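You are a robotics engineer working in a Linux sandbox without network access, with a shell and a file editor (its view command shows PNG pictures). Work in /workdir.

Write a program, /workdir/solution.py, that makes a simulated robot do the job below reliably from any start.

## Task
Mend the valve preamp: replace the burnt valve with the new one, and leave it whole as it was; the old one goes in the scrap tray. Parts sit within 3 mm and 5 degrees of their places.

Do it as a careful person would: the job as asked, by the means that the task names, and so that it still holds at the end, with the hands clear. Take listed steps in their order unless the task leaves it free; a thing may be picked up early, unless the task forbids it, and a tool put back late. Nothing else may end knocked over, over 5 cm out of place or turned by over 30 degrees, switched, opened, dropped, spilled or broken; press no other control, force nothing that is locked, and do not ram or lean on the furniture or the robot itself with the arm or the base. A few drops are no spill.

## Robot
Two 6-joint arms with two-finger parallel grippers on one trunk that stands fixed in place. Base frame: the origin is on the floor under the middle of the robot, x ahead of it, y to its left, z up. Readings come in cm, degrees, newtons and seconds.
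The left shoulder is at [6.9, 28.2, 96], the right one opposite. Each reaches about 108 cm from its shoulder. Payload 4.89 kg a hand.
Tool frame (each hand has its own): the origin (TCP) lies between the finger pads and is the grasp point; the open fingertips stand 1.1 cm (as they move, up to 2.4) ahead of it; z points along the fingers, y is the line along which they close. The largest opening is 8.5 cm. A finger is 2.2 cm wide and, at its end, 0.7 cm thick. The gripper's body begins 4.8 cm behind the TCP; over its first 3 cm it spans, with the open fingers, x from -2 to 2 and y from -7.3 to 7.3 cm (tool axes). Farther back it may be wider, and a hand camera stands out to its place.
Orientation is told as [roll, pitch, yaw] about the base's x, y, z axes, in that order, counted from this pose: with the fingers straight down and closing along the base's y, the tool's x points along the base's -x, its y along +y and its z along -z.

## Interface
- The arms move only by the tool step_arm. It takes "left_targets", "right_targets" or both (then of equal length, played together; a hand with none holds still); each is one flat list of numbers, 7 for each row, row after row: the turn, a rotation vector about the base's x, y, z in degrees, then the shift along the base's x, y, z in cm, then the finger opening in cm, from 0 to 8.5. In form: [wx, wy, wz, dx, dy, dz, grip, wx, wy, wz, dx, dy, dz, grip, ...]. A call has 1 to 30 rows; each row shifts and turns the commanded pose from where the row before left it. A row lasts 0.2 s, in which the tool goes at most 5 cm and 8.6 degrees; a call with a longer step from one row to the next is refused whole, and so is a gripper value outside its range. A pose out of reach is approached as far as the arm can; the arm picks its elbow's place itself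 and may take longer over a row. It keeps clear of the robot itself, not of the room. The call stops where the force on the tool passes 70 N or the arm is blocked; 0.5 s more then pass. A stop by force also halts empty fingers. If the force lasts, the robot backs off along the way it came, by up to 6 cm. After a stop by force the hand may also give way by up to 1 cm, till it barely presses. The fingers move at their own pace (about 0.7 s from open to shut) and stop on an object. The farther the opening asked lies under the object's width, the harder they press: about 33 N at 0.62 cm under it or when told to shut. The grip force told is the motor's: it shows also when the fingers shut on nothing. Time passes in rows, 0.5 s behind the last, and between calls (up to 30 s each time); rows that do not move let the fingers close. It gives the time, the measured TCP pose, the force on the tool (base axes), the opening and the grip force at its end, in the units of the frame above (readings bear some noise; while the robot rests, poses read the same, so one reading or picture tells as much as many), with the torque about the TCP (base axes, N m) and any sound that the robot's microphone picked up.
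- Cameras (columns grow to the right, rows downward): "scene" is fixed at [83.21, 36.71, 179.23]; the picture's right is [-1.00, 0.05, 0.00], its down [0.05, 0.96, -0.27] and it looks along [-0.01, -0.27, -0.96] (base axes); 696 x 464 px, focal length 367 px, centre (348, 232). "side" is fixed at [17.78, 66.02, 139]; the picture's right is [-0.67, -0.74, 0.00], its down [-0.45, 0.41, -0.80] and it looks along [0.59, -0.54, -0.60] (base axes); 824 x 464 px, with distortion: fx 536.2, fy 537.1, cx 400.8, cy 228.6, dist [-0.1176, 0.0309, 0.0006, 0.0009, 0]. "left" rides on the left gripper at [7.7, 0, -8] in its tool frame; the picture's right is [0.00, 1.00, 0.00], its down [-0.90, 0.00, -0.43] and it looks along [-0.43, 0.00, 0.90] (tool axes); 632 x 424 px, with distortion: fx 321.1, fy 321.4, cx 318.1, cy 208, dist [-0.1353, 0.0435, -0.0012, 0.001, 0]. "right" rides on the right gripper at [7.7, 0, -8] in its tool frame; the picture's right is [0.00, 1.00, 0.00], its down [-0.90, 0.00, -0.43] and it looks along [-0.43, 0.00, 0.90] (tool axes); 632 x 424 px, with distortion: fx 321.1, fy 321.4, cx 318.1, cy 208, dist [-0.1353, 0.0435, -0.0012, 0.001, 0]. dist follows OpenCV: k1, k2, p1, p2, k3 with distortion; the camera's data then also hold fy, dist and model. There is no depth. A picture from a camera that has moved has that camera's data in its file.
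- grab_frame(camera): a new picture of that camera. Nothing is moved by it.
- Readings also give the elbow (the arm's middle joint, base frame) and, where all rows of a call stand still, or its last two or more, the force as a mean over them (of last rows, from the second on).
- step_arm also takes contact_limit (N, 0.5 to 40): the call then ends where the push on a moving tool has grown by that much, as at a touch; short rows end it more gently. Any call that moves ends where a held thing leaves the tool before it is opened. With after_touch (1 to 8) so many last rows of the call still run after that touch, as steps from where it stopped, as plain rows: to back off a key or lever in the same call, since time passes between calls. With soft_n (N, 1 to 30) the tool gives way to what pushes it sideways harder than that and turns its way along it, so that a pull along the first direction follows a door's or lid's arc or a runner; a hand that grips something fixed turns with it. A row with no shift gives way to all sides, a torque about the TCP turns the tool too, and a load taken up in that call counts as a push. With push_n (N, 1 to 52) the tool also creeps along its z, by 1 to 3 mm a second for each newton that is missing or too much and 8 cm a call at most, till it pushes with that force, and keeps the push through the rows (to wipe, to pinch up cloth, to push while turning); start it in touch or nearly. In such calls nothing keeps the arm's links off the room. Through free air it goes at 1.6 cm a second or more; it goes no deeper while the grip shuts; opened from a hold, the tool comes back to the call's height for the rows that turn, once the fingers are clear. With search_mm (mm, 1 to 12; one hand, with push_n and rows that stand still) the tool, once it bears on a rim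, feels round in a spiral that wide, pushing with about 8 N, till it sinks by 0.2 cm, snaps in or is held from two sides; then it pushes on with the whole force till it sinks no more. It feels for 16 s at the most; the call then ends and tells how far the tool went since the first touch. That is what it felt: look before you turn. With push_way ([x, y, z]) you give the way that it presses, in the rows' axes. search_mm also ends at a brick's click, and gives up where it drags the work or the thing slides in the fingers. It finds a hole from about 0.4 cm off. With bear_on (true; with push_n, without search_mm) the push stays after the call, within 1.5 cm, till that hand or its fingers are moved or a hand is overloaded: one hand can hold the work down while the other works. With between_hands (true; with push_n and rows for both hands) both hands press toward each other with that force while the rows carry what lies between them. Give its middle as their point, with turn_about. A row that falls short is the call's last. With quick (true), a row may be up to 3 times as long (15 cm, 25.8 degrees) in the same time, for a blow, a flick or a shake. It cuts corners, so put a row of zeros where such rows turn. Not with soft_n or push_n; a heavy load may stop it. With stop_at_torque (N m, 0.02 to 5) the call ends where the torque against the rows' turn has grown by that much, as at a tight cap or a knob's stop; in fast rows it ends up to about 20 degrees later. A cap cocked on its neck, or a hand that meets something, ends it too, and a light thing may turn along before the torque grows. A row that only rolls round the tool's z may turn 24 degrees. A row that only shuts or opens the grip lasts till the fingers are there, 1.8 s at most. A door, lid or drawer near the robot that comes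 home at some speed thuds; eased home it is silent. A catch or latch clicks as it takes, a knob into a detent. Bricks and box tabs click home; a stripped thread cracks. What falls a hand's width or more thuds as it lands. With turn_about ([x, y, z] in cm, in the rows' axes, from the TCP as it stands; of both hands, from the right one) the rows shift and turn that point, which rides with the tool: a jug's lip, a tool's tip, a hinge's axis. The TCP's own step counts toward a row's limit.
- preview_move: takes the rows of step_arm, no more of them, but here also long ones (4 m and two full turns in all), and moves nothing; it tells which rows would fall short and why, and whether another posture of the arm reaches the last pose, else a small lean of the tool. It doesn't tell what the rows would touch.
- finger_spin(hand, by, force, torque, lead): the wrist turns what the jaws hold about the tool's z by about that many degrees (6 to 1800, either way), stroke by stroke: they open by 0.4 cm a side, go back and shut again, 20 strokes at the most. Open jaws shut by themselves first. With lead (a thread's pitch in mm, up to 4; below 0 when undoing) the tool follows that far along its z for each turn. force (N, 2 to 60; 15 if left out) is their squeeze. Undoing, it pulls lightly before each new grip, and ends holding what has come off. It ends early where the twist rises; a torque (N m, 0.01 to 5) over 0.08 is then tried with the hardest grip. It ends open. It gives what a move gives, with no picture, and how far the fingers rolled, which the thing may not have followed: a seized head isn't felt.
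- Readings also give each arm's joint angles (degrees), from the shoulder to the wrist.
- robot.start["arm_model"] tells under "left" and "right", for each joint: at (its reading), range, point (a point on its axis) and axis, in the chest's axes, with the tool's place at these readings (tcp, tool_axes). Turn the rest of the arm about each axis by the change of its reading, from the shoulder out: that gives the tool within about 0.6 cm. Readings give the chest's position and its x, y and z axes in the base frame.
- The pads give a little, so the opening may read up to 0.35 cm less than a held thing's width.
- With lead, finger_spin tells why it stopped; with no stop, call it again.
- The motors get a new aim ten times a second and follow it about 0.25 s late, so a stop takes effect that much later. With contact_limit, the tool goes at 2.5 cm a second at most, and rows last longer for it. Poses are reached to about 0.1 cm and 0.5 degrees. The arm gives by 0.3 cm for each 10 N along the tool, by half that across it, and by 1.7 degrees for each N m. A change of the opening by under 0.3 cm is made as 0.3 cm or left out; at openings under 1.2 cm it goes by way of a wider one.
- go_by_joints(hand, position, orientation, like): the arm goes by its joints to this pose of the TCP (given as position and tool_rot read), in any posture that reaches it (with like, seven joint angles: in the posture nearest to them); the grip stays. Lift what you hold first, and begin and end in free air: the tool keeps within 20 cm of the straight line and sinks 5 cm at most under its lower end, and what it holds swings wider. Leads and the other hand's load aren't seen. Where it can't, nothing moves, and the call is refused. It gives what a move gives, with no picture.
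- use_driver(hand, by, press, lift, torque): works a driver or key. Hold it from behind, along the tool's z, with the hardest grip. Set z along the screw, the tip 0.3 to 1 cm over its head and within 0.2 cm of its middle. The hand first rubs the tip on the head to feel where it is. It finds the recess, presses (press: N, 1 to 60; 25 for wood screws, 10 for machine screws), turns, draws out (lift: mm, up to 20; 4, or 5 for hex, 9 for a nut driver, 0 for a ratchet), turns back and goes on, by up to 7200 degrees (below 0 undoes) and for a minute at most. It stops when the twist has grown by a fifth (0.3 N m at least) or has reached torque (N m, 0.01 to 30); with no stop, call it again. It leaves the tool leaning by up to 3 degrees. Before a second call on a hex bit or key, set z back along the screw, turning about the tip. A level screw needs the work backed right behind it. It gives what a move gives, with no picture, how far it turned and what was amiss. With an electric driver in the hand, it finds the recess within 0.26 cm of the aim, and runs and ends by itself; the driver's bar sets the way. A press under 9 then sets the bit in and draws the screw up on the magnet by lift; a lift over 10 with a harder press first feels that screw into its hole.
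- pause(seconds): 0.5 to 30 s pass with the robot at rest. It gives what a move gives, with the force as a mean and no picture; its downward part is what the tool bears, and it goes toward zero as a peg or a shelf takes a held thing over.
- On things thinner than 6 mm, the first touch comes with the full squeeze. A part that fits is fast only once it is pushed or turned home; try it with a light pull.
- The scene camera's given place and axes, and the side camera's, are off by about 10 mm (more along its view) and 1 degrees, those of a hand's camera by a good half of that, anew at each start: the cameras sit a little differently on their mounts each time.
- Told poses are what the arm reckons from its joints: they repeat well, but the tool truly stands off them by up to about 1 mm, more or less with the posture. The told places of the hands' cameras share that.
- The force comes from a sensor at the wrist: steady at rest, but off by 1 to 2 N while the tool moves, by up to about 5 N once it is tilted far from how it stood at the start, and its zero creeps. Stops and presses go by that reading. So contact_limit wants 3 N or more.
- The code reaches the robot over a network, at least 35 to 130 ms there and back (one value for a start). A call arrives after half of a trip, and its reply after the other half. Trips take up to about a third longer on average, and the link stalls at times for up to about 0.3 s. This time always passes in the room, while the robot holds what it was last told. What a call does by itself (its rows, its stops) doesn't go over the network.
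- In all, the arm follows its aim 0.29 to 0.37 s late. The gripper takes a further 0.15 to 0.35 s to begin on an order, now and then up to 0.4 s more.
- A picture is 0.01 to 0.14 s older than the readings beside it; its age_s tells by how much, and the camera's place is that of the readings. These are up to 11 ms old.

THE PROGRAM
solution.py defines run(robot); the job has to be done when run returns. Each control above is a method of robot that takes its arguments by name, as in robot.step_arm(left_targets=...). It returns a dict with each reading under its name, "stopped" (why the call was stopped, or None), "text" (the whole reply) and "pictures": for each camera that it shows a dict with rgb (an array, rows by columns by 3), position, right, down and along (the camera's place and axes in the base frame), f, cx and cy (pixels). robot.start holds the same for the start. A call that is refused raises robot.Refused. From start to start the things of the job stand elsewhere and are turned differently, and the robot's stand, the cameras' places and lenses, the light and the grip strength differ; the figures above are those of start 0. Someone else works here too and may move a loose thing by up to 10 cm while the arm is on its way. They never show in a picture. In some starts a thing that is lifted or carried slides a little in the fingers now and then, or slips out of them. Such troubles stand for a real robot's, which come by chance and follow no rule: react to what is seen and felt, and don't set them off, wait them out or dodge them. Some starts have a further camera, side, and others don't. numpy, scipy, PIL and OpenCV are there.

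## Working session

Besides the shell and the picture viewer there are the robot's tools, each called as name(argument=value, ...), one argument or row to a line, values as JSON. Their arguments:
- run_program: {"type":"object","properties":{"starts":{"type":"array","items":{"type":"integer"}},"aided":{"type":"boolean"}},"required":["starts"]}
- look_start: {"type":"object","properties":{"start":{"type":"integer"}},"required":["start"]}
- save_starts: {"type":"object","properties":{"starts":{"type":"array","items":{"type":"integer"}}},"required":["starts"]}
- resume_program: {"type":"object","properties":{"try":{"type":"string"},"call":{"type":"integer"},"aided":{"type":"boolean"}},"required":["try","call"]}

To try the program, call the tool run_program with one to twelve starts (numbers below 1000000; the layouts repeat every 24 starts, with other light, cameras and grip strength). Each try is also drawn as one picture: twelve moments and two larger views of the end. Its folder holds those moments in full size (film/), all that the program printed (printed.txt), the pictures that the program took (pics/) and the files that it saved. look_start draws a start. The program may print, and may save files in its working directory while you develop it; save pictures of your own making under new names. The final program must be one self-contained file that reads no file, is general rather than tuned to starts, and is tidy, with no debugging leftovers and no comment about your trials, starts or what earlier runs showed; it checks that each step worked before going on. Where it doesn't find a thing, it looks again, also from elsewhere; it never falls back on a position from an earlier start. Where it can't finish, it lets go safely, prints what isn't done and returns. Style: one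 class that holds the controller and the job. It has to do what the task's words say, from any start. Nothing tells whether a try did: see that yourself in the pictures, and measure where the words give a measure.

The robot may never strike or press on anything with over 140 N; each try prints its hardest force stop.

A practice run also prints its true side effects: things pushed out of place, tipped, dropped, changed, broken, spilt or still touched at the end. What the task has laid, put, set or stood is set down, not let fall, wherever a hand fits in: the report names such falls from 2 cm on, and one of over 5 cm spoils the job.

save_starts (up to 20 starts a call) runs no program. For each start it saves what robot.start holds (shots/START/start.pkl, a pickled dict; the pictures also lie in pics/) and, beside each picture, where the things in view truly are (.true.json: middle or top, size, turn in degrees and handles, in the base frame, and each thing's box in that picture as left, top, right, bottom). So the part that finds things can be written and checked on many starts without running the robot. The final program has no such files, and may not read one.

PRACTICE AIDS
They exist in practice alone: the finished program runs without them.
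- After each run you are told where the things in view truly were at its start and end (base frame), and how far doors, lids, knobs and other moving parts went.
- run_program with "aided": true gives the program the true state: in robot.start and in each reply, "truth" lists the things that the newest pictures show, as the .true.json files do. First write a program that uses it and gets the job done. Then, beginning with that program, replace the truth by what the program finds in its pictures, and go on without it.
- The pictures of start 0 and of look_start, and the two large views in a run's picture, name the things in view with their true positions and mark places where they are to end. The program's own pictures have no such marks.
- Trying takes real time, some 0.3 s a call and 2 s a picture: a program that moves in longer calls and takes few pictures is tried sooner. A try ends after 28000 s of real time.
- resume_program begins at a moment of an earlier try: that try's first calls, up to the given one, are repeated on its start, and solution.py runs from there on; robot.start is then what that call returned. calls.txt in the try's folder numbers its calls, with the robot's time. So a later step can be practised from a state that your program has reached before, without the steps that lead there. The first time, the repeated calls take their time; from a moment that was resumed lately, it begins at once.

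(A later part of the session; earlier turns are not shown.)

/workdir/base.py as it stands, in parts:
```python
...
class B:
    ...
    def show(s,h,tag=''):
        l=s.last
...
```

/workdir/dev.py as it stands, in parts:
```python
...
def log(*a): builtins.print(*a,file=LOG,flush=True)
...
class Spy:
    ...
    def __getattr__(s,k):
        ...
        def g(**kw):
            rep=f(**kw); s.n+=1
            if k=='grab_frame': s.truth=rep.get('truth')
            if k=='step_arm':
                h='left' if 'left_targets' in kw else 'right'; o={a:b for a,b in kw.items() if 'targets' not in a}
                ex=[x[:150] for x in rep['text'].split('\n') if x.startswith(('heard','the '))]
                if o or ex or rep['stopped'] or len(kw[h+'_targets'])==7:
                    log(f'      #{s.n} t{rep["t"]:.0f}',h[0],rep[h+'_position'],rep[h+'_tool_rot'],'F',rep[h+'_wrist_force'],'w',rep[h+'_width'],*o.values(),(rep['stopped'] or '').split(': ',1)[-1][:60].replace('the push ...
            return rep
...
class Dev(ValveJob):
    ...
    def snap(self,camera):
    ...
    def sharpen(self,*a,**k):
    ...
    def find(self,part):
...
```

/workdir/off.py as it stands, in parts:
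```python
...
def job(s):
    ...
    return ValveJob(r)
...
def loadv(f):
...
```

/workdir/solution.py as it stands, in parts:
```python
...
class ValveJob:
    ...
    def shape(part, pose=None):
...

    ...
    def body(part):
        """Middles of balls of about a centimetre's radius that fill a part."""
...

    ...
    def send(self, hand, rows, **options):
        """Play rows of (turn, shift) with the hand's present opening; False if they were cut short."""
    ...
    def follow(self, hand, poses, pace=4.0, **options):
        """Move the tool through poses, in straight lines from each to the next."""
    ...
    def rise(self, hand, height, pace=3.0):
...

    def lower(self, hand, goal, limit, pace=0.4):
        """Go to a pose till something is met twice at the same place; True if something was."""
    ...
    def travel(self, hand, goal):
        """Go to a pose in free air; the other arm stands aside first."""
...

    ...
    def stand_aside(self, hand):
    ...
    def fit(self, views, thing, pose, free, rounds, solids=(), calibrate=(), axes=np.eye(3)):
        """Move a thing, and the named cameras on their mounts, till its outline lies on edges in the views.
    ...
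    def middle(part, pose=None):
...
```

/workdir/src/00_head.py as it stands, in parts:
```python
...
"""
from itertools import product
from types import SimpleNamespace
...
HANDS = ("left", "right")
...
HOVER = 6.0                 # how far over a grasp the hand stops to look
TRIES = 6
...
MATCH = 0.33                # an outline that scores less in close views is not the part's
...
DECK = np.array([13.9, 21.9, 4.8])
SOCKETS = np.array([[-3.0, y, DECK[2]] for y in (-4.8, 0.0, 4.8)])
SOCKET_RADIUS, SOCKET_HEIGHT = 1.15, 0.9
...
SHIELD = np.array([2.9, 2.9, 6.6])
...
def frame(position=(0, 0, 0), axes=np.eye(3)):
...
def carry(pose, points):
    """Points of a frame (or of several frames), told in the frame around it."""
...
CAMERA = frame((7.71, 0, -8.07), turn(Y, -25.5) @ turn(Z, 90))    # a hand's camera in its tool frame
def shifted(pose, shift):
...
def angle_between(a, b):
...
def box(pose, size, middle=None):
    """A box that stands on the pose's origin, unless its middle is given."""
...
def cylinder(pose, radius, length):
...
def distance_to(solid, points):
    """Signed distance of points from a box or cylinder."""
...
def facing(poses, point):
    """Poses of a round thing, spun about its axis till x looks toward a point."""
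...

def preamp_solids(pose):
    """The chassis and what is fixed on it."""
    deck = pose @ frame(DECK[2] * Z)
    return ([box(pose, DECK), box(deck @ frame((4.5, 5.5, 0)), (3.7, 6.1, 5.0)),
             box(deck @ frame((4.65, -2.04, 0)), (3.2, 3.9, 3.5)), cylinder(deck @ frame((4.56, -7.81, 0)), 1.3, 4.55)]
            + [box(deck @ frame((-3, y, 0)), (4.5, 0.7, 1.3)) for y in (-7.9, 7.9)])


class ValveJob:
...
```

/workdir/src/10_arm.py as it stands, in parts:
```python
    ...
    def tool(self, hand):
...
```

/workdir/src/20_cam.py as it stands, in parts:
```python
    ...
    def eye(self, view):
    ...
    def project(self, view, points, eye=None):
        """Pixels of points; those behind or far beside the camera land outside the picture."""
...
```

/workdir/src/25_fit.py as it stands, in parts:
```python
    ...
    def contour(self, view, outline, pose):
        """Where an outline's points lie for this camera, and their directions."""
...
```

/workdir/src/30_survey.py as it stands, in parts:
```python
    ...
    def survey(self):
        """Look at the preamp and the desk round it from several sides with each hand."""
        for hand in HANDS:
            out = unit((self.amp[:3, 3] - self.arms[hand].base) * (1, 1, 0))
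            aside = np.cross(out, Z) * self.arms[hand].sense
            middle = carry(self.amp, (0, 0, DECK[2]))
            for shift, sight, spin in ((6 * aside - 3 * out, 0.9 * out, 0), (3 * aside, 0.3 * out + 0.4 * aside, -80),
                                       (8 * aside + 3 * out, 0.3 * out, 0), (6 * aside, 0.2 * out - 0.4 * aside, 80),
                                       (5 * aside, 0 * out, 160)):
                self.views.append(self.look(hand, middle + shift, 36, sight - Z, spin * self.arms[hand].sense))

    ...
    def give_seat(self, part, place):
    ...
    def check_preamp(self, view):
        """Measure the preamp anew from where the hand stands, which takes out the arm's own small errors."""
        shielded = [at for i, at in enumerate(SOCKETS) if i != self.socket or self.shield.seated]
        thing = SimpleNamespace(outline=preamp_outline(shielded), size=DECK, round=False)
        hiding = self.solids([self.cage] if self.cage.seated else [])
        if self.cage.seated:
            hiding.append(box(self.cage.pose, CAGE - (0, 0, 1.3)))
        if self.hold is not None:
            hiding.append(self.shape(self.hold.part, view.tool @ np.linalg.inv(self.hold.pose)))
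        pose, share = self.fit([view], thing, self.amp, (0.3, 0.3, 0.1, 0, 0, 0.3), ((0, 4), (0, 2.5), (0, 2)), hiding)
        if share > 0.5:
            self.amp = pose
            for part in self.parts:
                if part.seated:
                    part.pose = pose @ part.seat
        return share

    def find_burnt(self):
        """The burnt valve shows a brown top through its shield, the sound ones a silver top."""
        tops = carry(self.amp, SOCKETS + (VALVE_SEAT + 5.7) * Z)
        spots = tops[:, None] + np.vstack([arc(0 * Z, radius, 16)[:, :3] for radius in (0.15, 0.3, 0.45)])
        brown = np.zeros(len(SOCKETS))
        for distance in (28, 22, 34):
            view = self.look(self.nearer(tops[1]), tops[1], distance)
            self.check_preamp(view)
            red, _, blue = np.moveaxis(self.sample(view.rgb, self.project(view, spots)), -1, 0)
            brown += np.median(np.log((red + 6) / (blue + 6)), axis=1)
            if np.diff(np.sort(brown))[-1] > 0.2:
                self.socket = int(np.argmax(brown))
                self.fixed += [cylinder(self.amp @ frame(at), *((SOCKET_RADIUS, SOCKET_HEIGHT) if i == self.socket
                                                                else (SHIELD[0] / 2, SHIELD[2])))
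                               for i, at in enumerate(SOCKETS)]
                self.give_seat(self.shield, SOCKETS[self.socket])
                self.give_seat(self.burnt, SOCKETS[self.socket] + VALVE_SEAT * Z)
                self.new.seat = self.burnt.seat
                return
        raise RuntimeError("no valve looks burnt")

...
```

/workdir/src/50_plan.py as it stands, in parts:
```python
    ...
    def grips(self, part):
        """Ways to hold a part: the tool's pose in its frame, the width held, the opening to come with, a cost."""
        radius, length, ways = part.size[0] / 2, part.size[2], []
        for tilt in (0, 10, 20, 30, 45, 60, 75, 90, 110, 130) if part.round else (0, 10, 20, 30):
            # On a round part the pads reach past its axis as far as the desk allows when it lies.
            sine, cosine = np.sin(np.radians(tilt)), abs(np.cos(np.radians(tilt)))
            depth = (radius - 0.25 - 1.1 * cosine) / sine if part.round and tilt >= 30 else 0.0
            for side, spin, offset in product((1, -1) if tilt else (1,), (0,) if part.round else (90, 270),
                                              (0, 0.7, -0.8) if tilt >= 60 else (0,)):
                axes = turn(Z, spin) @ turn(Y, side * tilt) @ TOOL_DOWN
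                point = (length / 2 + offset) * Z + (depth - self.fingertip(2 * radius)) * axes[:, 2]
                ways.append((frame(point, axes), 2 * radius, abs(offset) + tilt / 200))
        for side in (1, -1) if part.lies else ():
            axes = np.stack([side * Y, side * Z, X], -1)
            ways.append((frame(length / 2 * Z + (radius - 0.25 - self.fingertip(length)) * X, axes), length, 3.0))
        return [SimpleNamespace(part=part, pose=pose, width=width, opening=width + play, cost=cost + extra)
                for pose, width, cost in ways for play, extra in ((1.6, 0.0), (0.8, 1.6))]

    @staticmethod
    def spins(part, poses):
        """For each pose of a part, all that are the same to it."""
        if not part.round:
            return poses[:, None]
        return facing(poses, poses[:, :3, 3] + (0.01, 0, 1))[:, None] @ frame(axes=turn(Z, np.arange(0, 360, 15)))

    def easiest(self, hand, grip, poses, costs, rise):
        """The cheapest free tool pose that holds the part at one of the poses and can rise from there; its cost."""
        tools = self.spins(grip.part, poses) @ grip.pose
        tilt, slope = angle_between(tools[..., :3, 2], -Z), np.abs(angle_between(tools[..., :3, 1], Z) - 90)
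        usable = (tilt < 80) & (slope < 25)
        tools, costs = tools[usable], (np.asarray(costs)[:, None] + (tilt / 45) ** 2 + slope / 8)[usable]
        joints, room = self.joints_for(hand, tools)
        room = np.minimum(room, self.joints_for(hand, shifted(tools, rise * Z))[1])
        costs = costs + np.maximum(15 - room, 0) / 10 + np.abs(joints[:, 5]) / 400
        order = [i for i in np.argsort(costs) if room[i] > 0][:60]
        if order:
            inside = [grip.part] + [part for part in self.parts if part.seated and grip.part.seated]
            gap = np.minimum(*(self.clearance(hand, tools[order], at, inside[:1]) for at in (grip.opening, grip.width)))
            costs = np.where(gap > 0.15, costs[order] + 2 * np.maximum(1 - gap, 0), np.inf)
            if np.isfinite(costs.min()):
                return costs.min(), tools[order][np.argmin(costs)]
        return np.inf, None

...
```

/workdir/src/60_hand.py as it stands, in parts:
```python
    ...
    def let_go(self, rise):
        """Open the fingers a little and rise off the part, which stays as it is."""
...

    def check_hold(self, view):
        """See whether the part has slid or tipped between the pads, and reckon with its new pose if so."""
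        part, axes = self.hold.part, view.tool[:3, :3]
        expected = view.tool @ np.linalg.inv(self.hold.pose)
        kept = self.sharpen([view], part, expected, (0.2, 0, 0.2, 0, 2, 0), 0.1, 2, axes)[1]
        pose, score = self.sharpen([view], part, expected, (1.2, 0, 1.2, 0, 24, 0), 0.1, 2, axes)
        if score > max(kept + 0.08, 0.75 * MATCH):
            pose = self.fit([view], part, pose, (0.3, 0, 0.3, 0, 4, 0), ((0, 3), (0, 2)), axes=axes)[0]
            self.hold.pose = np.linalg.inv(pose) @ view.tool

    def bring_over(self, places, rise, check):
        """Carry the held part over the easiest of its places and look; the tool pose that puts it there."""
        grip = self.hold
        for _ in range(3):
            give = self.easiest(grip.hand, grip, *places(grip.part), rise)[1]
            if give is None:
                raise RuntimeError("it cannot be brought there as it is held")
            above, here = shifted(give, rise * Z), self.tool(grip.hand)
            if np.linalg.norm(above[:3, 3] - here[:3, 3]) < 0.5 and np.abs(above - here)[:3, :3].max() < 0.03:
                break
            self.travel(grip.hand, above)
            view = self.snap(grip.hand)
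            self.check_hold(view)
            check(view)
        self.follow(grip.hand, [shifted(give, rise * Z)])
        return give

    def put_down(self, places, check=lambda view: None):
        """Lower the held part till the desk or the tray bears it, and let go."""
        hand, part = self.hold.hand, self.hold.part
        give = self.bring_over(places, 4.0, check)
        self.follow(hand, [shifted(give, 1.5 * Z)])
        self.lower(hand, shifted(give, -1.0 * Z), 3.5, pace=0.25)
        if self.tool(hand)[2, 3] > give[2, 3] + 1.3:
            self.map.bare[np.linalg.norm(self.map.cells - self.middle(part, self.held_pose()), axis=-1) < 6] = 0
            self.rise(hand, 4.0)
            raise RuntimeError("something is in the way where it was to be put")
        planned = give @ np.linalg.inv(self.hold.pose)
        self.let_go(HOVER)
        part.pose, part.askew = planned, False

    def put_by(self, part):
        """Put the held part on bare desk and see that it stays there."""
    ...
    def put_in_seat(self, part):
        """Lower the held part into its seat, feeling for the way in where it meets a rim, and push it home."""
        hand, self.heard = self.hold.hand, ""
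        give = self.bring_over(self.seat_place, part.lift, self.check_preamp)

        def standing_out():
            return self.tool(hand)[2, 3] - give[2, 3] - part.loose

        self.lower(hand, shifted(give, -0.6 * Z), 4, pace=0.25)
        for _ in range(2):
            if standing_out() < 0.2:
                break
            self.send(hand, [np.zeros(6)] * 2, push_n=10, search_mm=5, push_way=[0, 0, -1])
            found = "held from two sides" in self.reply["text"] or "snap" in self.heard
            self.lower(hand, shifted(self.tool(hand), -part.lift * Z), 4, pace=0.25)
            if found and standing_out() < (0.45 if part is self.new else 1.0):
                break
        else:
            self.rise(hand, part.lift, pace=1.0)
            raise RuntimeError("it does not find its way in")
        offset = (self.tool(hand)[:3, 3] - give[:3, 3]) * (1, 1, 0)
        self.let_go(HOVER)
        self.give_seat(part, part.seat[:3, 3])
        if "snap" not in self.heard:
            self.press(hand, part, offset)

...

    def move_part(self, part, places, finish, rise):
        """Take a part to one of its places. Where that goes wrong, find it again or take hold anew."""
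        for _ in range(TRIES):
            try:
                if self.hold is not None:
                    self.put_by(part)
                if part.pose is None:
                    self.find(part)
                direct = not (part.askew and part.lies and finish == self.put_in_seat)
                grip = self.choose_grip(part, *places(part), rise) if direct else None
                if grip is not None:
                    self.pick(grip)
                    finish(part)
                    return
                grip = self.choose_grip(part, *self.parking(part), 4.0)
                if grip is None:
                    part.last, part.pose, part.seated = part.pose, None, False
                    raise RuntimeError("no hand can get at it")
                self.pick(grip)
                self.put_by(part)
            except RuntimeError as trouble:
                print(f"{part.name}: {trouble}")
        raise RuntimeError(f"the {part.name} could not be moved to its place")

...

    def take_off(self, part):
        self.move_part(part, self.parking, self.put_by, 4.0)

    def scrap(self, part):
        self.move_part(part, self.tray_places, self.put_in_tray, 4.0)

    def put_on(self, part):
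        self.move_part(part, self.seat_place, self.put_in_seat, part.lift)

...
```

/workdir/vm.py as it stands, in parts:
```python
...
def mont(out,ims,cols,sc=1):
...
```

```bash
cd /workdir; python3 - <<'E'
p='src/50_plan.py'; s=open(p).read()
s=s.replace("            inside = [grip.part] + [part for part in self.parts if part.seated and grip.part.seated]\n","").replace("inside[:1]","[grip.part]")
open(p,'w').write(s)
p='src/30_survey.py'; s=open(p).read()
a=s.index("                self.fixed += [cyl"); b=s.index("                self.give_seat(self.shield")
s=s[:a]+"                self.fixed = preamp_solids(self.amp, self.socket)\n"+s[b:]
open(p,'w').write(s)
p='src/00_head.py'; s=open(p).read()
s=s.replace('''def preamp_solids(pose):
    """The chassis and what is fixed on it."""''','''def preamp_solids(pose, opened=None):
    """The chassis and what stays on it: all shields, but for that of an opened socket."""''')
s=s.replace('''(4.5, 0.7, 1.3)) for y in (-7.9, 7.9)])''','''(4.5, 0.7, 1.3)) for y in (-7.9, 7.9)]
            + [cylinder(pose @ frame(at), *((SOCKET_RADIUS, SOCKET_HEIGHT) if i == opened else (SHIELD[0] / 2, SHIELD[2])))
               for i, at in enumerate(SOCKETS)])''')
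open(p,'w').write(s)
E
cat src/*.py dev.py > solution.py
```

```text
(no output)
```

run_program(
  starts=[29],
  aided=true,
)

```text
start 29: the program ran to its end; ended at 356 s after 171 calls; force stops 0; side effects: valve new is still touched; picture: runs/014_start29/film.png
truly, at the start (base frame, cm): new valve middle [77.9, 1.0, 72.0], turned -5.0 degrees; valve shield middle [87.0, 8.8, 79.1], turned -90.0 degrees; valve shield middle [87.0, 4.0, 79.1], turned -90.0 degrees; valve shield middle [87.0, -0.8, 79.1], turned -90.0 degrees; valve cage middle [87.0, 4.0, 79.7], turned -90.0 degrees; scrap tray top [82.0, -17.5, 71.4], turned -90.0 degrees; scrap tray middle [82.0, -17.5, 72.3], turned -90.0 degrees; leaflet middle [86.6, 33.5, 80.4], turned -73.0 degrees
truly, at the end (base frame, cm): clear valve middle [87.0, 8.8, 79.0], turned -90.0 degrees; clear valve middle [87.0, 4.0, 79.0], turned -90.0 degrees; new valve middle [57.8, -48.5, 110.8], turned -87.0 degrees; valve shield middle [87.0, 8.8, 79.1], turned -90.0 degrees; valve shield middle [87.0, 4.0, 79.1], turned -90.0 degrees; valve shield middle [96.8, -26.1, 74.3], turned -120.0 degrees; valve cage middle [76.2, 17.2, 74.9], turned 90.0 degrees; burnt valve middle [81.7, -17.4, 72.4], turned 30.0 degrees; scrap tray top [82.0, -17.5, 71.4], turned -90.0 degrees
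truly, parts that move: test button slides from 0 (shut) to 2 (open) mm: -0 at the start, -0 to -0 on the way, -0 at the end; ctrl key slides from 0 (shut) to 2 (open) mm: -0 at the start, -0 to -0 on the way, -0 at the end
new valve: it does not find its way in
new valve: it cannot be brought there as it is held
new valve: it cannot be brought there as it is held
new valve: it cannot be brought there as it is held
new valve: it cannot be brought there as it is held
Stopped, because the new valve could not be moved to its place. Not done: plug in the new valve; put the shield back; put the cage back.
```

```bash
cd /workdir; cut -c1-230 runs/014_start29/log.txt
```

```text
calibrate 0.94 [89.98  3.97 70.94] -0.0
 find scrap tray #33
   measure scrap tray v10 0.87 False [ 81.95 -17.51  72.24] err [-0.05 -0.01 -0.06] tilt 0/0
 find new valve #40
      #44 t107 l [78.62, 2.61, 79.78] [-9.7, -2.6, 14.8] F [-0.2, -0.1, 0.1] w 8.51 
   measure new valve v12 0.40 False [77.72  0.93 71.99] err [-0.18 -0.07 -0.01] tilt 90/90
 grip cage #49 left tilt 10 cam up open 6.8 cost 0.1 at [86.98  4.32 81.66] 0.1s
   amp v14 0.70 [-0.04  0.02 -0.21] -0.01
   confirm cage v14  [-0.04  0.02 -0.21] err [-0.06 -0.02 -0.27] tilt 0/0
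      #53 t122 l [87.06, 4.39, 87.66] [0.0, 10.1, 90.0] F [0.3, -0.4, -0.3] w 6.85 
      #54 t123 l [86.89, 4.29, 85.96] [0.0, 10.1, 90.0] F [0.0, -0.2, 0.2] w 6.85 
      #55 t126 l [86.94, 4.3, 81.36] [0.3, 9.6, 90.1] F [0.4, 0.0, -0.1] w 6.85 6 
      #56 t128 l [86.97, 4.31, 81.38] [0.2, 9.6, 90.1] F [0.9, -0.7, 0.3] w 5.18 
      #57 t129 l [86.95, 4.3, 82.34] [0.2, 9.6, 90.1] F [-0.4, -0.5, -1.7] w 5.18  heard: pop
   hold cage v15 0.19 0.21  err [-0.13 -0.02 -0.38] tilt 0/1
      #63 t142 l [76.19, 16.76, 80.88] [0.1, 9.8, -89.7] F [0.1, -0.3, -1.5] w 5.18 
   give [76.18 16.81 76.86] tilt 10
      #64 t143 l [76.16, 16.87, 78.35] [0.0, 9.8, -90.2] F [-0.2, 0.1, -0.5] w 5.18 
      #65 t146 l [76.18, 16.77, 76.61] [-0.2, 9.9, -90.2] F [0.0, 0.0, -1.0] w 5.18 3.5 the force on the tool changed by as much as was asked; the c
      #66 t147 l [76.19, 16.77, 76.57] [-0.1, 9.8, -90.2] F [0.3, 0.0, 0.1] w 5.18 3.5 the force on the tool changed by as much as was asked; the c
      #67 t148 l [76.19, 16.76, 76.56] [-0.4, 10.2, -90.2] F [0.4, 0.2, 0.5] w 6.85 
      #69 t151 l [76.19, 16.76, 82.57] [-0.1, 10.1, -90.2] F [0.4, -0.1, 0.4] w 8.51 
   confirm cage v16 0.51 [ 0.16 -0.24  0.  ] err [ 0.14 -0.28 -0.06] tilt 0/0
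   amp v17 1.00 [-0.03 -0.04  0.13] 0.07
 socket 0
 grip shield #74 right tilt 10 cam down open 4.5 cost 0.1 at [86.56 -1.06 81.27] 0.7s
   amp v18 0.94 [ 0.11  0.08 -0.03] 0.03
   confirm shield v18  [ 0.11  0.08 -0.03] err [ 0.02  0.02 -0.18] tilt 0/0
      #81 t177 r [86.53, -1.03, 87.31] [0.0, -9.9, 30.0] F [0.6, -0.8, -0.8] w 4.51 
      #82 t178 r [86.7, -0.95, 85.78] [0.0, -10.0, 30.0] F [0.0, -0.8, 0.1] w 4.51 
      #83 t181 r [86.7, -0.98, 81.16] [0.1, -9.9, 30.0] F [0.0, -0.8, 0.2] w 4.51 6 
      #84 t183 r [86.68, -0.95, 81.18] [0.1, -9.9, 30.0] F [-0.7, 0.5, 0.0] w 2.88 
      #85 t184 r [86.73, -0.99, 82.18] [0.0, -10.0, 30.0] F [-0.5, -0.7, -0.7] w 2.88  heard: pop
   hold shield v19 0.43 0.43  err [ 0.08  0.   -0.28] tilt 0/0
      #90 t191 r [96.46, -26.06, 80.58] [-0.1, -10.3, 0.1] F [0.2, -0.3, 0.0] w 2.88 
   give [ 96.47 -26.03  76.55] tilt 10
      #91 t192 r [96.49, -26.03, 78.02] [0.1, -9.7, 0.1] F [-0.2, -0.2, 0.2] w 2.88 
      #92 t194 r [96.52, -26.03, 76.37] [0.1, -9.6, 0.1] F [0.5, -0.5, 0.4] w 2.88 3.5 the force on the tool changed by as much as was asked; the c
      #93 t195 r [96.5, -26.03, 76.37] [0.1, -9.8, 0.0] F [-0.4, -0.4, 1.0] w 2.88 3.5 the force on the tool changed by as much as was asked; the c
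      #94 t197 r [96.5, -26.03, 76.37] [0.1, -9.8, 0.0] F [0.0, -0.7, 0.0] w 4.48 
      #96 t200 r [96.49, -26.04, 82.33] [0.1, -9.8, -0.5] F [0.2, -0.7, -1.0] w 8.48 
   confirm shield v20 0.72 [-0.11 -0.03  0.  ] err [-0.03  0.04 -0.06] tilt 0/0
 grip burnt valve #98 left tilt 45 cam up open 3.7 cost 0.2 at [85.84 -1.96 80.49] 0.6s
   amp v21 0.85 [-0.1  -0.05  0.07] -0.06
   confirm burnt valve v21  [-0.1  -0.04  0.07] err [-0.08 -0.02 -0.11] tilt 0/0
      #105 t223 l [85.81, -2.02, 86.49] [-0.1, 44.9, -135.2] F [0.3, 1.4, 1.2] w 3.71 
      #106 t224 l [85.73, -1.95, 85.08] [-0.1, 44.9, -135.2] F [0.3, 1.1, 1.4] w 3.71 
      #107 t227 l [85.74, -1.97, 80.52] [0.0, 45.4, -134.5] F [0.0, 1.3, 1.1] w 3.71 6 
      #108 t229 l [85.77, -2.02, 80.52] [0.2, 45.4, -134.5] F [2.2, -0.4, 1.1] w 2.08 
      #109 t230 l [85.7, -1.93, 81.52] [0.2, 45.2, -134.6] F [0.4, 1.2, 1.0] w 2.08  heard: pop
      #110 t231 l [85.7, -1.91, 83.47] [0.1, 45.2, -134.6] F [0.7, 0.9, 0.8] w 2.08 
   hold burnt valve v22 0.19 0.25  err [-0.   -0.24 -0.  ] tilt 90/91
   confirm scrap tray v22 0.71 [-0.17 -0.11  0.  ] err [-0.23 -0.12 -0.06] tilt 0/0
      #114 t238 l [80.98, -16.09, 78.02] [-0.7, -45.1, -59.8] F [0.5, 0.4, 0.2] w 2.08 
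   give [ 80.96 -16.16  74.06] tilt 45
      #115 t239 l [80.95, -16.25, 75.59] [-0.6, -45.1, -59.8] F [0.3, 0.1, -0.2] w 2.08 
      #116 t242 l [80.95, -16.12, 74.08] [-0.6, -45.1, -59.8] F [0.5, 0.6, 0.7] w 2.08 3.5 the force on the tool changed by as much as was asked; the c
      #117 t243 l [80.94, -16.13, 74.08] [-0.6, -45.1, -59.8] F [0.7, 0.5, 1.1] w 2.08 3.5 the force on the tool changed by as much as was asked; the c
      #118 t244 l [80.94, -16.12, 74.08] [-0.6, -45.1, -59.8] F [0.5, 0.3, 0.1] w 3.65 
      #120 t247 l [80.95, -16.12, 80.03] [-0.7, -45.0, -59.8] F [0.2, 0.4, -0.2] w 8.48 
   confirm burnt valve v23 0.41 [-0.01 -0.14  0.  ] err [ 0.07 -0.36 -0.01] tilt 90/90
 grip new valve #122 None 0.3s
 grip new valve #122 left tilt 90 cam down open 3.7 cost 0.5 at [77.72  0.93 73.59] 0.3s
   confirm new valve v24 0.57 [ 0.01 -0.02  0.  ] err [-0.17 -0.09 -0.01] tilt 90/90
      #126 t256 l [77.71, 0.87, 79.61] [-0.1, 0.2, -5.1] F [0.4, 0.1, -0.2] w 3.68 
      #127 t256 l [77.74, 0.91, 78.09] [-0.1, 0.2, -5.1] F [0.0, -0.3, 0.4] w 3.68 
      #128 t259 l [77.71, 0.88, 73.56] [-0.2, -0.4, -5.1] F [0.3, -0.3, -0.1] w 3.68 6 
      #129 t261 l [77.72, 0.88, 73.56] [-0.2, -0.4, -5.1] F [0.5, -0.2, 0.1] w 2.08 
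      #131 t263 l [77.7, 0.9, 76.51] [-0.2, -0.4, -5.1] F [0.2, -0.4, -0.4] w 2.08 
   hold new valve v25 0.46 0.53  err [-0.06  0.09 -0.07] tilt 90/91
      #135 t269 l [77.11, -5.29, 77.56] [-0.4, 0.1, -119.8] F [0.1, 0.0, -0.2] w 2.08 
   give [77.09 -5.34 73.59] tilt 0
      #136 t270 l [77.05, -5.43, 75.13] [-0.3, 0.1, -120.4] F [0.2, 0.0, -0.2] w 2.08 
      #137 t272 l [77.1, -5.28, 73.58] [-0.6, -0.4, -119.8] F [0.1, -0.2, 0.2] w 2.08 3.5 the force on the tool changed by as much as was asked; the c
      #138 t274 l [77.1, -5.28, 73.58] [-0.6, -0.4, -119.9] F [-0.4, 0.2, 1.5] w 2.08 3.5 the force on the tool changed by as much as was asked; the c
      #139 t275 l [77.09, -5.29, 73.58] [-0.4, 0.0, -119.9] F [0.1, -0.4, 0.2] w 3.71 
      #141 t278 l [77.1, -5.34, 79.52] [-0.7, 0.2, -119.8] F [0.3, 0.1, -0.5] w 8.51 
   confirm new valve v26 0.49 [ 0.48 -0.33  0.  ] err [-0.04  0.03 -0.11] tilt 90/90
 grip new valve #143 right tilt 45 cam down open 3.7 cost 0.2 at [76.74 -7.12 73.66] 0.4s
   confirm new valve v27 0.43 [0.09 0.2  0.  ] err [ 0.05  0.24 -0.11] tilt 90/90
      #149 t298 r [76.74, -7.14, 79.74] [0.8, -45.2, 59.7] F [-0.3, -1.8, -0.7] w 3.71 
      #150 t299 r [76.81, -6.88, 78.13] [0.8, -45.2, 59.3] F [-0.5, -2.2, -1.4] w 3.71 
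      #151 t302 r [76.81, -6.89, 73.71] [0.5, -44.7, 59.5] F [-0.3, -2.4, -0.7] w 3.71 6 
      #152 t303 r [76.8, -6.89, 73.7] [0.5, -44.7, 59.5] F [-0.4, -2.2, -0.6] w 2.08 
      #154 t305 r [76.81, -6.9, 76.66] [0.5, -44.7, 59.5] F [-0.3, -2.2, -1.9] w 2.08 
   hold new valve v28 0.2 0.39 SLID [-0.01 -0.   -0.61] 19 err [-0.15  0.32  0.93] tilt 19/1
   amp v28 0.85 [-0.05  0.1  -0.13] -0.17
   hold new valve v29 0.35 0.38  err [-0.02  0.56  0.73] tilt 0/19
   amp v29 0.69 [ 0.04 -0.08 -0.01] 0.08
      #162 t320 r [86.89, -2.53, 82.35] [0.3, 26.8, -89.9] F [0.2, -1.2, -0.2] w 2.08 
   give [86.9  -2.47 79.81] tilt 26
      #163 t321 r [86.86, -2.48, 81.57] [0.1, 26.5, -89.9] F [-0.4, -0.7, -0.5] w 2.08 4 the force on the tool changed by as much as was asked; the c
      #164 t323 r [86.86, -2.51, 81.57] [0.1, 26.5, -90.0] F [-0.4, -1.3, 0.2] w 2.08 4 the force on the tool changed by as much as was asked; the c
      #165 t327 r [87.04, -2.76, 81.03] [0.0, 26.8, -90.0] F [0.0, -1.2, 0.0] w 2.08 10 5 [0, 0, -1] it sank and bears again, or is held from two sides; the comm the right tool went since the first touch: [0.2, -0.23, -0.53]
      #166 t328 r [87.04, -2.78, 81.03] [0.0, 26.8, -90.0] F [0.1, -2.2, 0.4] w 2.08 4 the force on the tool changed by as much as was asked; the c
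      #167 t344 r [88.23, -2.3, 80.49] [-0.2, 26.7, -92.8] F [1.2, -9.5, 5.9] w 2.08 10 5 [0, 0, -1]  the right tool went since the first touch: [1.11, 0.44, -0.54]
      #168 t345 r [88.29, -2.29, 80.36] [0.1, 26.8, -92.6] F [0.4, -1.1, 0.2] w 2.08 4 the force on the tool changed by as much as was asked; the c
!! new valve: it does not find its way in
!! new valve: it cannot be brought there as it is held
!! new valve: it cannot be brought there as it is held
!! new valve: it cannot be brought there as it is held
!! new valve: it cannot be brought there as it is held
!! Stopped, because the new valve could not be moved to its place. Not done: plug in the new valve; put the shield back; put the cage back.
end t 355.7 calls 171
```

```bash
cd /workdir; cat >> off.py <<'E'
def restore(run,n):
    """job in the state of view n of a dev run"""
    d=glob.glob(f'/workdir/runs/{run}*')[0]; s=int(d.split('start')[1]); j=job(s%24); v=loadv(f'{d}/v{n:02d}.pkl'); S=v.state
    j.amp,j.mount,j.desk,j.socket,j.fixed=S['amp'],dict(S['mount']),S['desk'],S['socket'],S['fixed']
    for p,(a,b,c,e) in zip(j.parts,S['parts']): p.pose,p.last,p.seat,p.seated=a,b,c,e
    if S['hold']:
        p=[p for p in j.parts if p.name==S['hold'][0]][0]; j.hold=types.SimpleNamespace(part=p,pose=S['hold'][1],hand=v.camera,width=p.size[0])
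    return j,v
def overlay(j,v,p,pose,im=None,col=(0,255,0)):
    pts=j.contour(v,p.outline,facing(pose,j.eye(v)[:3,3]) if p.round else pose)[0]
    im=v.rgb.astype('u1') if im is None else im
    for q in j.project(v,pts):
        if abs(q).max()<2000: cv2.circle(im,(int(round(q[0])),int(round(q[1]))),1,col,-1)
    return im
E
cat > show.py <<'E'
from off import *
# show.py cols scale run:n,n,n ...
ims=[]
for a in sys.argv[3:]:
    run,ns=a.split(':')
    for n in ns.split(','):
        j,v=restore(run,int(n)); im=(255*(v.rgb/255)**.8).astype('u1')
        if j.hold: overlay(j,v,j.hold.part,v.tool@np.linalg.inv(j.hold.pose),im)
        for p in j.parts:
            if p.pose is not None: overlay(j,v,p,p.pose,im,(0,255,255))
        cv2.putText(im,f'{run}:{n}',(5,20),0,.6,(255,255,0),2); ims.append(im)
mont('v/a.png',ims,int(sys.argv[1]),float(sys.argv[2]))
E
./py show.py 3 0.8 014:15,19,22,25,27,28
```

```text
(no output)
```

View /workdir/v/a.png

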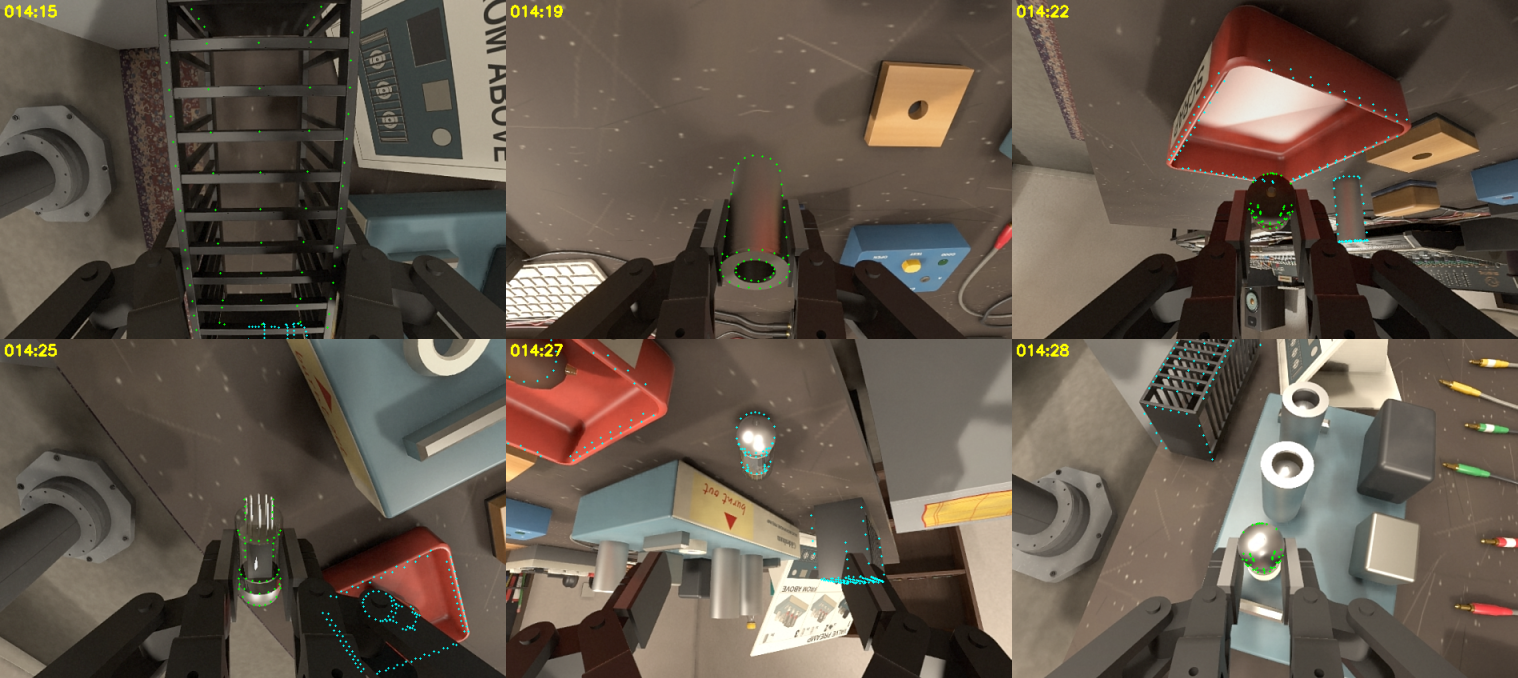

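```bash
cd /workdir; python3 - <<'E'
p='src/30_survey.py'; s=open(p).read()
s=s.replace("(0.3, 0.3, 0.1, 0, 0, 0.3)","(0.3, 0.3, 0, 0, 0, 0.3)")
open(p,'w').write(s)

p='src/50_plan.py'; s=open(p).read()
s=s.replace('''        return [SimpleNamespace(part=part, pose=pose, width=width, opening=width + play, cost=cost + extra)
                for pose, width, cost in ways for play, extra in ((1.6, 0.0), (0.8, 1.6))]
''','''        return [SimpleNamespace(part=part, pose=pose, width=width, opening=width + play,
                                cost=cost + extra + 2.5 * self.end_on(part, pose))
                for pose, width, cost in ways for play, extra in ((1.6, 0.0), (0.8, 1.6))]

    @staticmethod
    def end_on(part, pose):
        """Whether the hand's camera would see no more than the dome of a valve that is held so."""
        return part.lies and angle_between((pose @ CAMERA)[:3, 3] - part.size[2] / 2 * Z, Z) < 30
''')
open(p,'w').write(s)

p='src/60_hand.py'; s=open(p).read()
a=s.index("    def check_hold("); b=s.index("    def put_down(")
s=s[:a]+'''    def check_hold(self, view):
        """See whether the part has slid or tipped between the pads, and reckon with its new pose if so."""
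        part, axes = self.hold.part, view.tool[:3, :3]
        expected = view.tool @ np.linalg.inv(self.hold.pose)
        kept = self.sharpen([view], part, expected, (0.3, 0, 0.3, 0, 4, 0), 0.1, 2, axes)[1]
        pose, score = self.sharpen([view], part, expected, (1.2, 0, 1.2, 0, 24, 0), 0.1, 2, axes)
        if score > max(kept + 0.1, 0.75 * MATCH) and not self.end_on(part, self.hold.pose):
            pose = self.fit([view], part, pose, (0.3, 0, 0.3, 0, 4, 0), ((0, 3), (0, 2)), axes=axes)[0]
            self.hold.pose = np.linalg.inv(pose) @ view.tool

    def place_for(self, places, rise):
        """The tool pose for the easiest of the places; a little over it if the fingers would touch first."""
        grip = self.hold
        poses, costs = places(grip.part)
        for over in (0, 0.5, 1.0):
            give = self.easiest(grip.hand, grip, shifted(poses, over * Z), costs, rise)[1]
            if give is not None:
                return shifted(give, -over * Z)
        raise RuntimeError("it cannot be brought there as it is held")

    def bring_over(self, places, rise, check):
        """Carry the held part over the easiest of its places and look; the tool pose that puts it there."""
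        hand, give = self.hold.hand, self.place_for(places, rise)
        for _ in range(3):
            self.travel(hand, shifted(give, rise * Z))
            view = self.snap(hand)
            self.check_hold(view)
            check(view)
            planned, give = give, self.place_for(places, rise)
            if np.linalg.norm(give[:3, 3] - planned[:3, 3]) < 0.5 and np.abs(give - planned)[:3, :3].max() < 0.03:
                self.follow(hand, [shifted(give, rise * Z)])
                return give
        raise RuntimeError("it does not keep still in the fingers")

'''+s[b:]
a=s.index("        def standing_out():"); b=s.index("        offset = (self.tool")
s=s[:a]+'''        felt, felt_at = False, np.inf
        while True:
            self.lower(hand, shifted(self.tool(hand), (give[2, 3] - 0.6 - self.tool(hand)[2, 3]) * Z), 4, pace=0.25)
            proud = self.tool(hand)[2, 3] - give[2, 3] - part.loose
            if proud < 0.2 or proud > felt_at - 1.2:
                break
            self.send(hand, [np.zeros(6)] * 2, push_n=10, search_mm=5, push_way=[0, 0, -1])
            felt, felt_at = "held from two sides" in self.reply["text"] or "snap" in self.heard, proud
        if proud > (1.0 if felt else 0.2):
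            self.rise(hand, part.lift, pace=1.0)
            raise RuntimeError("it does not find its way in")
'''+s[b:]
a=s.index("    def move_part("); b=s.index("                direct = not")
s=s[:a]+'''    def move_part(self, part, places, finish, rise, arrived):
        """Take a part to one of its places. Where that goes wrong, find it again or take hold anew."""
        for _ in range(TRIES):
            try:
                if self.hold is not None:
                    self.put_by(part)
                if part.pose is None:
                    self.find(part)
                if arrived(part):
                    return
'''+s[b:]
s=s.replace("self.put_by, 4.0)","self.put_by, 4.0, self.off_preamp)").replace("self.put_in_tray, 4.0)","self.put_in_tray, 4.0, self.in_tray)").replace("self.put_in_seat, part.lift)","self.put_in_seat, part.lift, lambda part: part.seated)")
s=s.replace('''    def take_off(self, part):''','''    def off_preamp(self, part):
        balls = carry(part.pose, self.body(part))
        return distance_to(box(self.amp, DECK + (0, 0, 20)), balls).min() > 2.5 and not self.in_tray(part)

    def in_tray(self, part):
        return distance_to(self.shape(self.tray), self.middle(part)) < 0

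    def take_off(self, part):''')
s=s.replace('''        for hand in HANDS:
            self.stand_aside(hand)


def run(''','''        self.clear_hands()

    def clear_hands(self):
        """Set down what is still held, and take both arms out of the way."""
        with suppress(RuntimeError):
            if self.hold is not None:
                self.put_down(self.parking)
        with suppress(RuntimeError):
            if self.hold is not None:
                hand = self.hold.hand
                self.lower(hand, shifted(self.tool(hand), (self.desk - self.tool(hand)[2, 3]) * Z), 3.5)
                self.let_go(HOVER)
        for hand in HANDS:
            with suppress(RuntimeError):
                self.stand_aside(hand)


def run(''')
open(p,'w').write(s)
p='src/00_head.py'; s=open(p).read()
s=s.replace("from itertools","from contextlib import suppress\nfrom itertools")
open(p,'w').write(s)
p='dev.py'; s=open(p).read()
s=s.replace("if o or ex or rep['stopped'] or len(kw[h+'_targets'])==7:","if o or ex or rep['stopped'] or (len(kw[h+'_targets'])==7 and (kw[h+'_targets'][5]==-.2 or kw[h+'_targets']==[0]*7)):")
s=s.replace(".replace('the push on the tool','push')",".replace('the force on the tool changed by as much as was asked; the c','TOUCH').replace('it sank and bears again, or is held from two sides; the comm','IN')").replace("x[:150] for x","x[:150].replace('tool went since the first touch','') for x")
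open(p,'w').write(s)
E
cat src/*.py dev.py > solution.py
```

```text
(no output)
```

run_program(
  starts=[29],
  aided=true,
)

```text
start 29: the program ran to its end; ended at 676 s after 386 calls; force stops 0; side effects: none; picture: runs/015_start29/film.png
truly, at the start (base frame, cm): new valve middle [77.9, 1.0, 72.0], turned -5.0 degrees; valve shield middle [87.0, 8.8, 79.1], turned -90.0 degrees; valve shield middle [87.0, 4.0, 79.1], turned -90.0 degrees; valve shield middle [87.0, -0.8, 79.1], turned -90.0 degrees; valve cage middle [87.0, 4.0, 79.7], turned -90.0 degrees; scrap tray top [82.0, -17.5, 71.4], turned -90.0 degrees; scrap tray middle [82.0, -17.5, 72.3], turned -90.0 degrees; leaflet middle [86.6, 33.5, 80.4], turned -73.0 degrees
truly, at the end (base frame, cm): clear valve middle [87.0, 8.8, 79.0], turned -90.0 degrees; clear valve middle [87.0, 4.0, 79.0], turned -90.0 degrees; new valve middle [86.9, -0.8, 79.0], turned -173.0 degrees; valve shield middle [87.0, 8.8, 79.1], turned -90.0 degrees; valve shield middle [87.0, 4.0, 79.1], turned -90.0 degrees; valve shield middle [76.2, -4.5, 74.3], turned -109.0 degrees; valve cage middle [76.2, 18.2, 74.9], turned 90.0 degrees; burnt valve middle [82.1, -17.7, 72.4], turned 180.0 degrees; scrap tray top [82.0, -17.5, 71.4], turned -90.0 degrees
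truly, parts that move: test button slides from 0 (shut) to 2 (open) mm: -0 at the start, -0 to -0 on the way, -0 at the end; ctrl key slides from 0 (shut) to 2 (open) mm: -0 at the start, -0 to -0 on the way, -0 at the end; shift key slides from 0 (shut) to 2 (open) mm: -0 at the start, -0 to -0 on the way, -0 at the end; fn key slides from 0 (shut) to 2 (open) mm: -0 at the start, -0 to -0 on the way, -0 at the end; caps key slides from 0 (shut) to 2 (open) mm: -0 at the start, -0 to -0 on the way, -0 at the end
new valve: the new valve is not where it was
shield: it does not keep still in the fingers
shield: it does not keep still in the fingers
shield: it does not keep still in the fingers
shield: it does not keep still in the fingers
shield: it does not keep still in the fingers
shield: it does not keep still in the fingers
Stopped, because the shield could not be moved to its place. Not done: put the shield back; put the cage back.
```

```bash
cd /workdir; awk '/grip new valve/{f=1} f' runs/015_start29/log.txt | cut -c1-200 | head -75 | tail -60
```

```text
   confirm new valve v34 0.55 [ 0.09 -0.03  0.  ] err [ 0.11  0.03 -0.1 ] tilt 90/90
      #176 t356 l [76.94, -7.09, 73.64] [-1.2, 44.8, -122.6] F [0.7, 0.9, 1.2] w 3.68 6 
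      #177 t358 l [76.93, -7.08, 73.64] [-0.5, 44.6, -122.1] F [0.5, 0.8, 1.2] w 2.08 
   hold new valve v35 0.32 0.35  err [-0.02 -0.   -0.11] tilt 0/2
   amp v35 0.91 [0.12 0.02 0.  ] -0.24
   hold new valve v36 0.33 0.35  err [-0.05  0.03 -0.11] tilt 0/2
   amp v36 0.80 [-0.04  0.12  0.  ] -0.07
   give [85.85 -1.97 80.63] tilt 45
      #187 t374 l [85.8, -1.95, 80.93] [-0.1, -45.0, 45.1] F [0.3, 1.1, 0.3] w 2.08 4 TOUCH
      #188 t375 l [85.82, -1.97, 80.99] [-0.2, -45.0, 45.2] F [-0.6, 1.7, 1.3] w 2.08 4 TOUCH
      #189 t393 l [85.92, -1.94, 80.56] [1.8, -46.3, 43.7] F [-11.4, -2.4, 8.2] w 2.08 10 5 [0, 0, -1]  the left : [0.1, 0.03, -0.06]
      #190 t394 l [85.9, -1.96, 80.58] [1.7, -46.6, 43.9] F [-2.0, 1.3, 3.1] w 2.08 4 TOUCH
   press [87.04 -0.78 84.34]
      #193 t398 l [85.96, -1.95, 86.49] [1.7, -46.5, 43.8] F [0.6, 1.4, 0.8] w 0.0 
      #195 t404 l [86.91, -1.01, 84.49] [0.2, -5.7, 44.7] F [-0.4, -0.1, 1.3] w 0.0 4 TOUCH
      #196 t405 l [86.89, -0.99, 84.49] [0.1, -5.8, 44.8] F [-0.2, -0.4, 1.4] w 0.0 4 TOUCH
      #197 t406 l [86.89, -1.0, 84.47] [0.0, -5.8, 44.8] F [-0.7, -0.3, 3.0] w 0.0 
      #198 t407 l [86.91, -1.02, 84.45] [-0.1, -5.9, 44.8] F [-0.9, 0.0, 6.3] w 0.0 
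      #199 t408 l [86.93, -1.01, 84.44] [-0.2, -5.9, 44.8] F [-0.9, -0.1, 9.5] w 0.0 
      #200 t409 l [86.93, -0.99, 84.41] [-0.3, -6.0, 44.8] F [-0.8, -0.4, 12.2] w 0.0 
      #201 t410 l [87.02, -1.01, 84.38] [-0.4, -6.0, 44.8] F [-1.1, -0.2, 15.5] w 0.0 
      #202 t410 l [86.93, -1.03, 84.38] [-0.4, -6.1, 44.8] F [-0.6, -0.1, 17.4] w 0.0 
      #203 t411 l [86.98, -1.03, 84.36] [-0.5, -6.1, 44.8] F [-0.2, -0.7, 20.2] w 0.0 
      #204 t412 l [86.92, -1.02, 84.29] [-0.4, -6.1, 44.8] F [-1.6, 1.2, 22.5] w 0.0  heard: snap
 grip shield #205 right tilt 10 cam down open 4.5 cost 0.1 at [ 96.42 -26.05  76.57] 0.3s
   confirm shield v37 0.73 [0.02 0.01 0.  ] err [-0.05  0.06 -0.05] tilt 0/0
      #214 t440 r [96.48, -25.86, 76.61] [-0.1, -10.0, 0.2] F [0.3, -0.5, 0.5] w 4.51 6 
      #215 t442 r [96.47, -25.89, 76.64] [-0.1, -10.0, 0.2] F [0.3, -0.4, 0.3] w 2.88 
   hold shield v38 0.47 0.47  err [-0.02  0.08 -0.04] tilt 1/1
   amp v38 0.88 [-0.12 -0.09  0.  ] -0.07
   hold shield v39 0.46 0.46  err [ 0.03  0.04 -0.03] tilt 0/0
   amp v39 0.84 [0.02 0.11 0.  ] 0.03
   hold shield v40 0.46 0.46  err [-0.01  0.03 -0.08] tilt 0/0
   amp v40 0.88 [-0.03 -0.1   0.  ] -0.01
!! shield: it does not keep still in the fingers
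   hold shield v41 0.36 0.36  err [ 0.01  0.07 -0.05] tilt 0/1
   give [75.79 -4.54 76.57] tilt 10
      #232 t464 r [75.8, -4.51, 76.65] [0.2, -9.9, 15.2] F [0.6, 0.0, 1.2] w 2.88 3.5 TOUCH
      #233 t466 r [75.79, -4.5, 76.65] [0.2, -9.9, 15.2] F [0.2, 0.0, 1.2] w 2.88 3.5 TOUCH
   confirm shield v42 0.69 [-0.06  0.01  0.  ] err [-0.08 -0.02 -0.05] tilt 0/0
 grip shield #238 right tilt 10 cam down open 4.5 cost 0.1 at [75.73 -4.53 76.57] 0.6s
   confirm shield v43 0.71 [-0.01 -0.    0.  ] err [-0.09 -0.02 -0.05] tilt 0/0
      #244 t479 r [75.77, -4.56, 76.6] [-0.2, -10.4, 15.2] F [0.2, -0.4, 0.7] w 4.48 6 
      #245 t481 r [75.76, -4.55, 76.6] [-0.2, -10.4, 15.2] F [0.1, -0.3, 0.9] w 2.85 
   hold shield v44 0.47 0.47  err [-0.05 -0.01 -0.02] tilt 0/1
   amp v44 0.84 [0.04 0.09 0.  ] 0.00
   hold shield v45 0.48 0.48  err [-0.06  0.1  -0.03] tilt 0/0
   amp v45 0.88 [-0.02 -0.07  0.  ] 0.00
   hold shield v46 0.47 0.47  err [-0.02  0.03 -0.07] tilt 0/0
   amp v46 0.83 [0.01 0.08 0.  ] -0.02
!! shield: it does not keep still in the fingers
   hold shield v47 0.39 0.39  err [-0.08  0.03 -0.03] tilt 0/0
   give [75.79 -4.54 76.57] tilt 10
      #262 t504 r [75.85, -4.57, 76.61] [-0.5, -10.0, 15.2] F [-0.3, -0.3, 0.1] w 2.85 3.5 TOUCH
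      #263 t506 r [75.86, -4.61, 76.61] [0.0, -9.9, 15.1] F [-0.6, -0.6, 0.8] w 2.85 3.5 TOUCH
   confirm shield v48 0.69 [ 0.05 -0.1   0.  ] err [-0.07 -0.04 -0.05] tilt 0/0
 grip shield #268 right tilt 10 cam down open 4.5 cost 0.1 at [75.84 -4.64 76.57] 0.6s
   confirm shield v49 0.71 [-0.  0.  0.] err [-0.07 -0.04 -0.05] tilt 0/0
      #274 t519 r [75.77, -4.66, 76.5] [0.0, -9.8, 15.2] F [0.5, 0.0, 0.3] w 4.51 6 
      #275 t521 r [75.76, -4.66, 76.49] [0.0, -9.8, 15.2] F [0.5, -0.1, 0.3] w 2.85 
```

```bash
cd /workdir; awk '/grip new valve/{f=1} f' runs/015_start29/log.txt | cut -c1-200 | head -16
```

```text
 grip new valve #119 None 0.5s
 grip new valve #119 left tilt 90 cam down open 3.7 cost 0.5 at [77.71  0.94 73.6 ] 0.5s
   confirm new valve v24 0.56 [ 0.04 -0.03  0.  ] err [-0.15 -0.09  0.  ] tilt 90/90
      #128 t262 l [77.76, 0.96, 73.66] [-0.4, -0.2, -5.6] F [0.0, -0.5, 0.0] w 3.71 6 
      #129 t263 l [77.76, 0.95, 73.68] [-0.2, -0.6, -5.6] F [0.1, 0.0, 0.4] w 2.08 
   hold new valve v25 0.49 0.56  err [-0.02 -0.    0.07] tilt 90/91
   give [77.09 -5.34 73.6 ] tilt 0
      #137 t274 l [77.12, -5.33, 73.7] [-0.3, 0.2, -119.9] F [0.0, 0.0, 0.9] w 2.08 3.5 TOUCH
      #138 t276 l [77.12, -5.34, 73.69] [-0.2, 0.1, -119.9] F [0.1, -0.4, 0.7] w 2.08 3.5 TOUCH
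   confirm new valve v26 0.5 None err [-0.62  0.37 -0.1 ] tilt 90/90
!! new valve: the new valve is not where it was
 find new valve #143
   measure new valve v30 0.21 False [88.36 -1.54 76.8 ] err [10.66  4.16  4.7 ] tilt 90/90
   measure new valve v32 0.38 False [77.72 -5.63 72.  ] err [ 0.02  0.07 -0.1 ] tilt 90/90
 grip new valve #167 left tilt 45 cam up open 3.7 cost 0.2 at [76.9  -7.09 73.68] 0.5s
   confirm new valve v34 0.55 [ 0.09 -0.03  0.  ] err [ 0.11  0.03 -0.1 ] tilt 90/90
```

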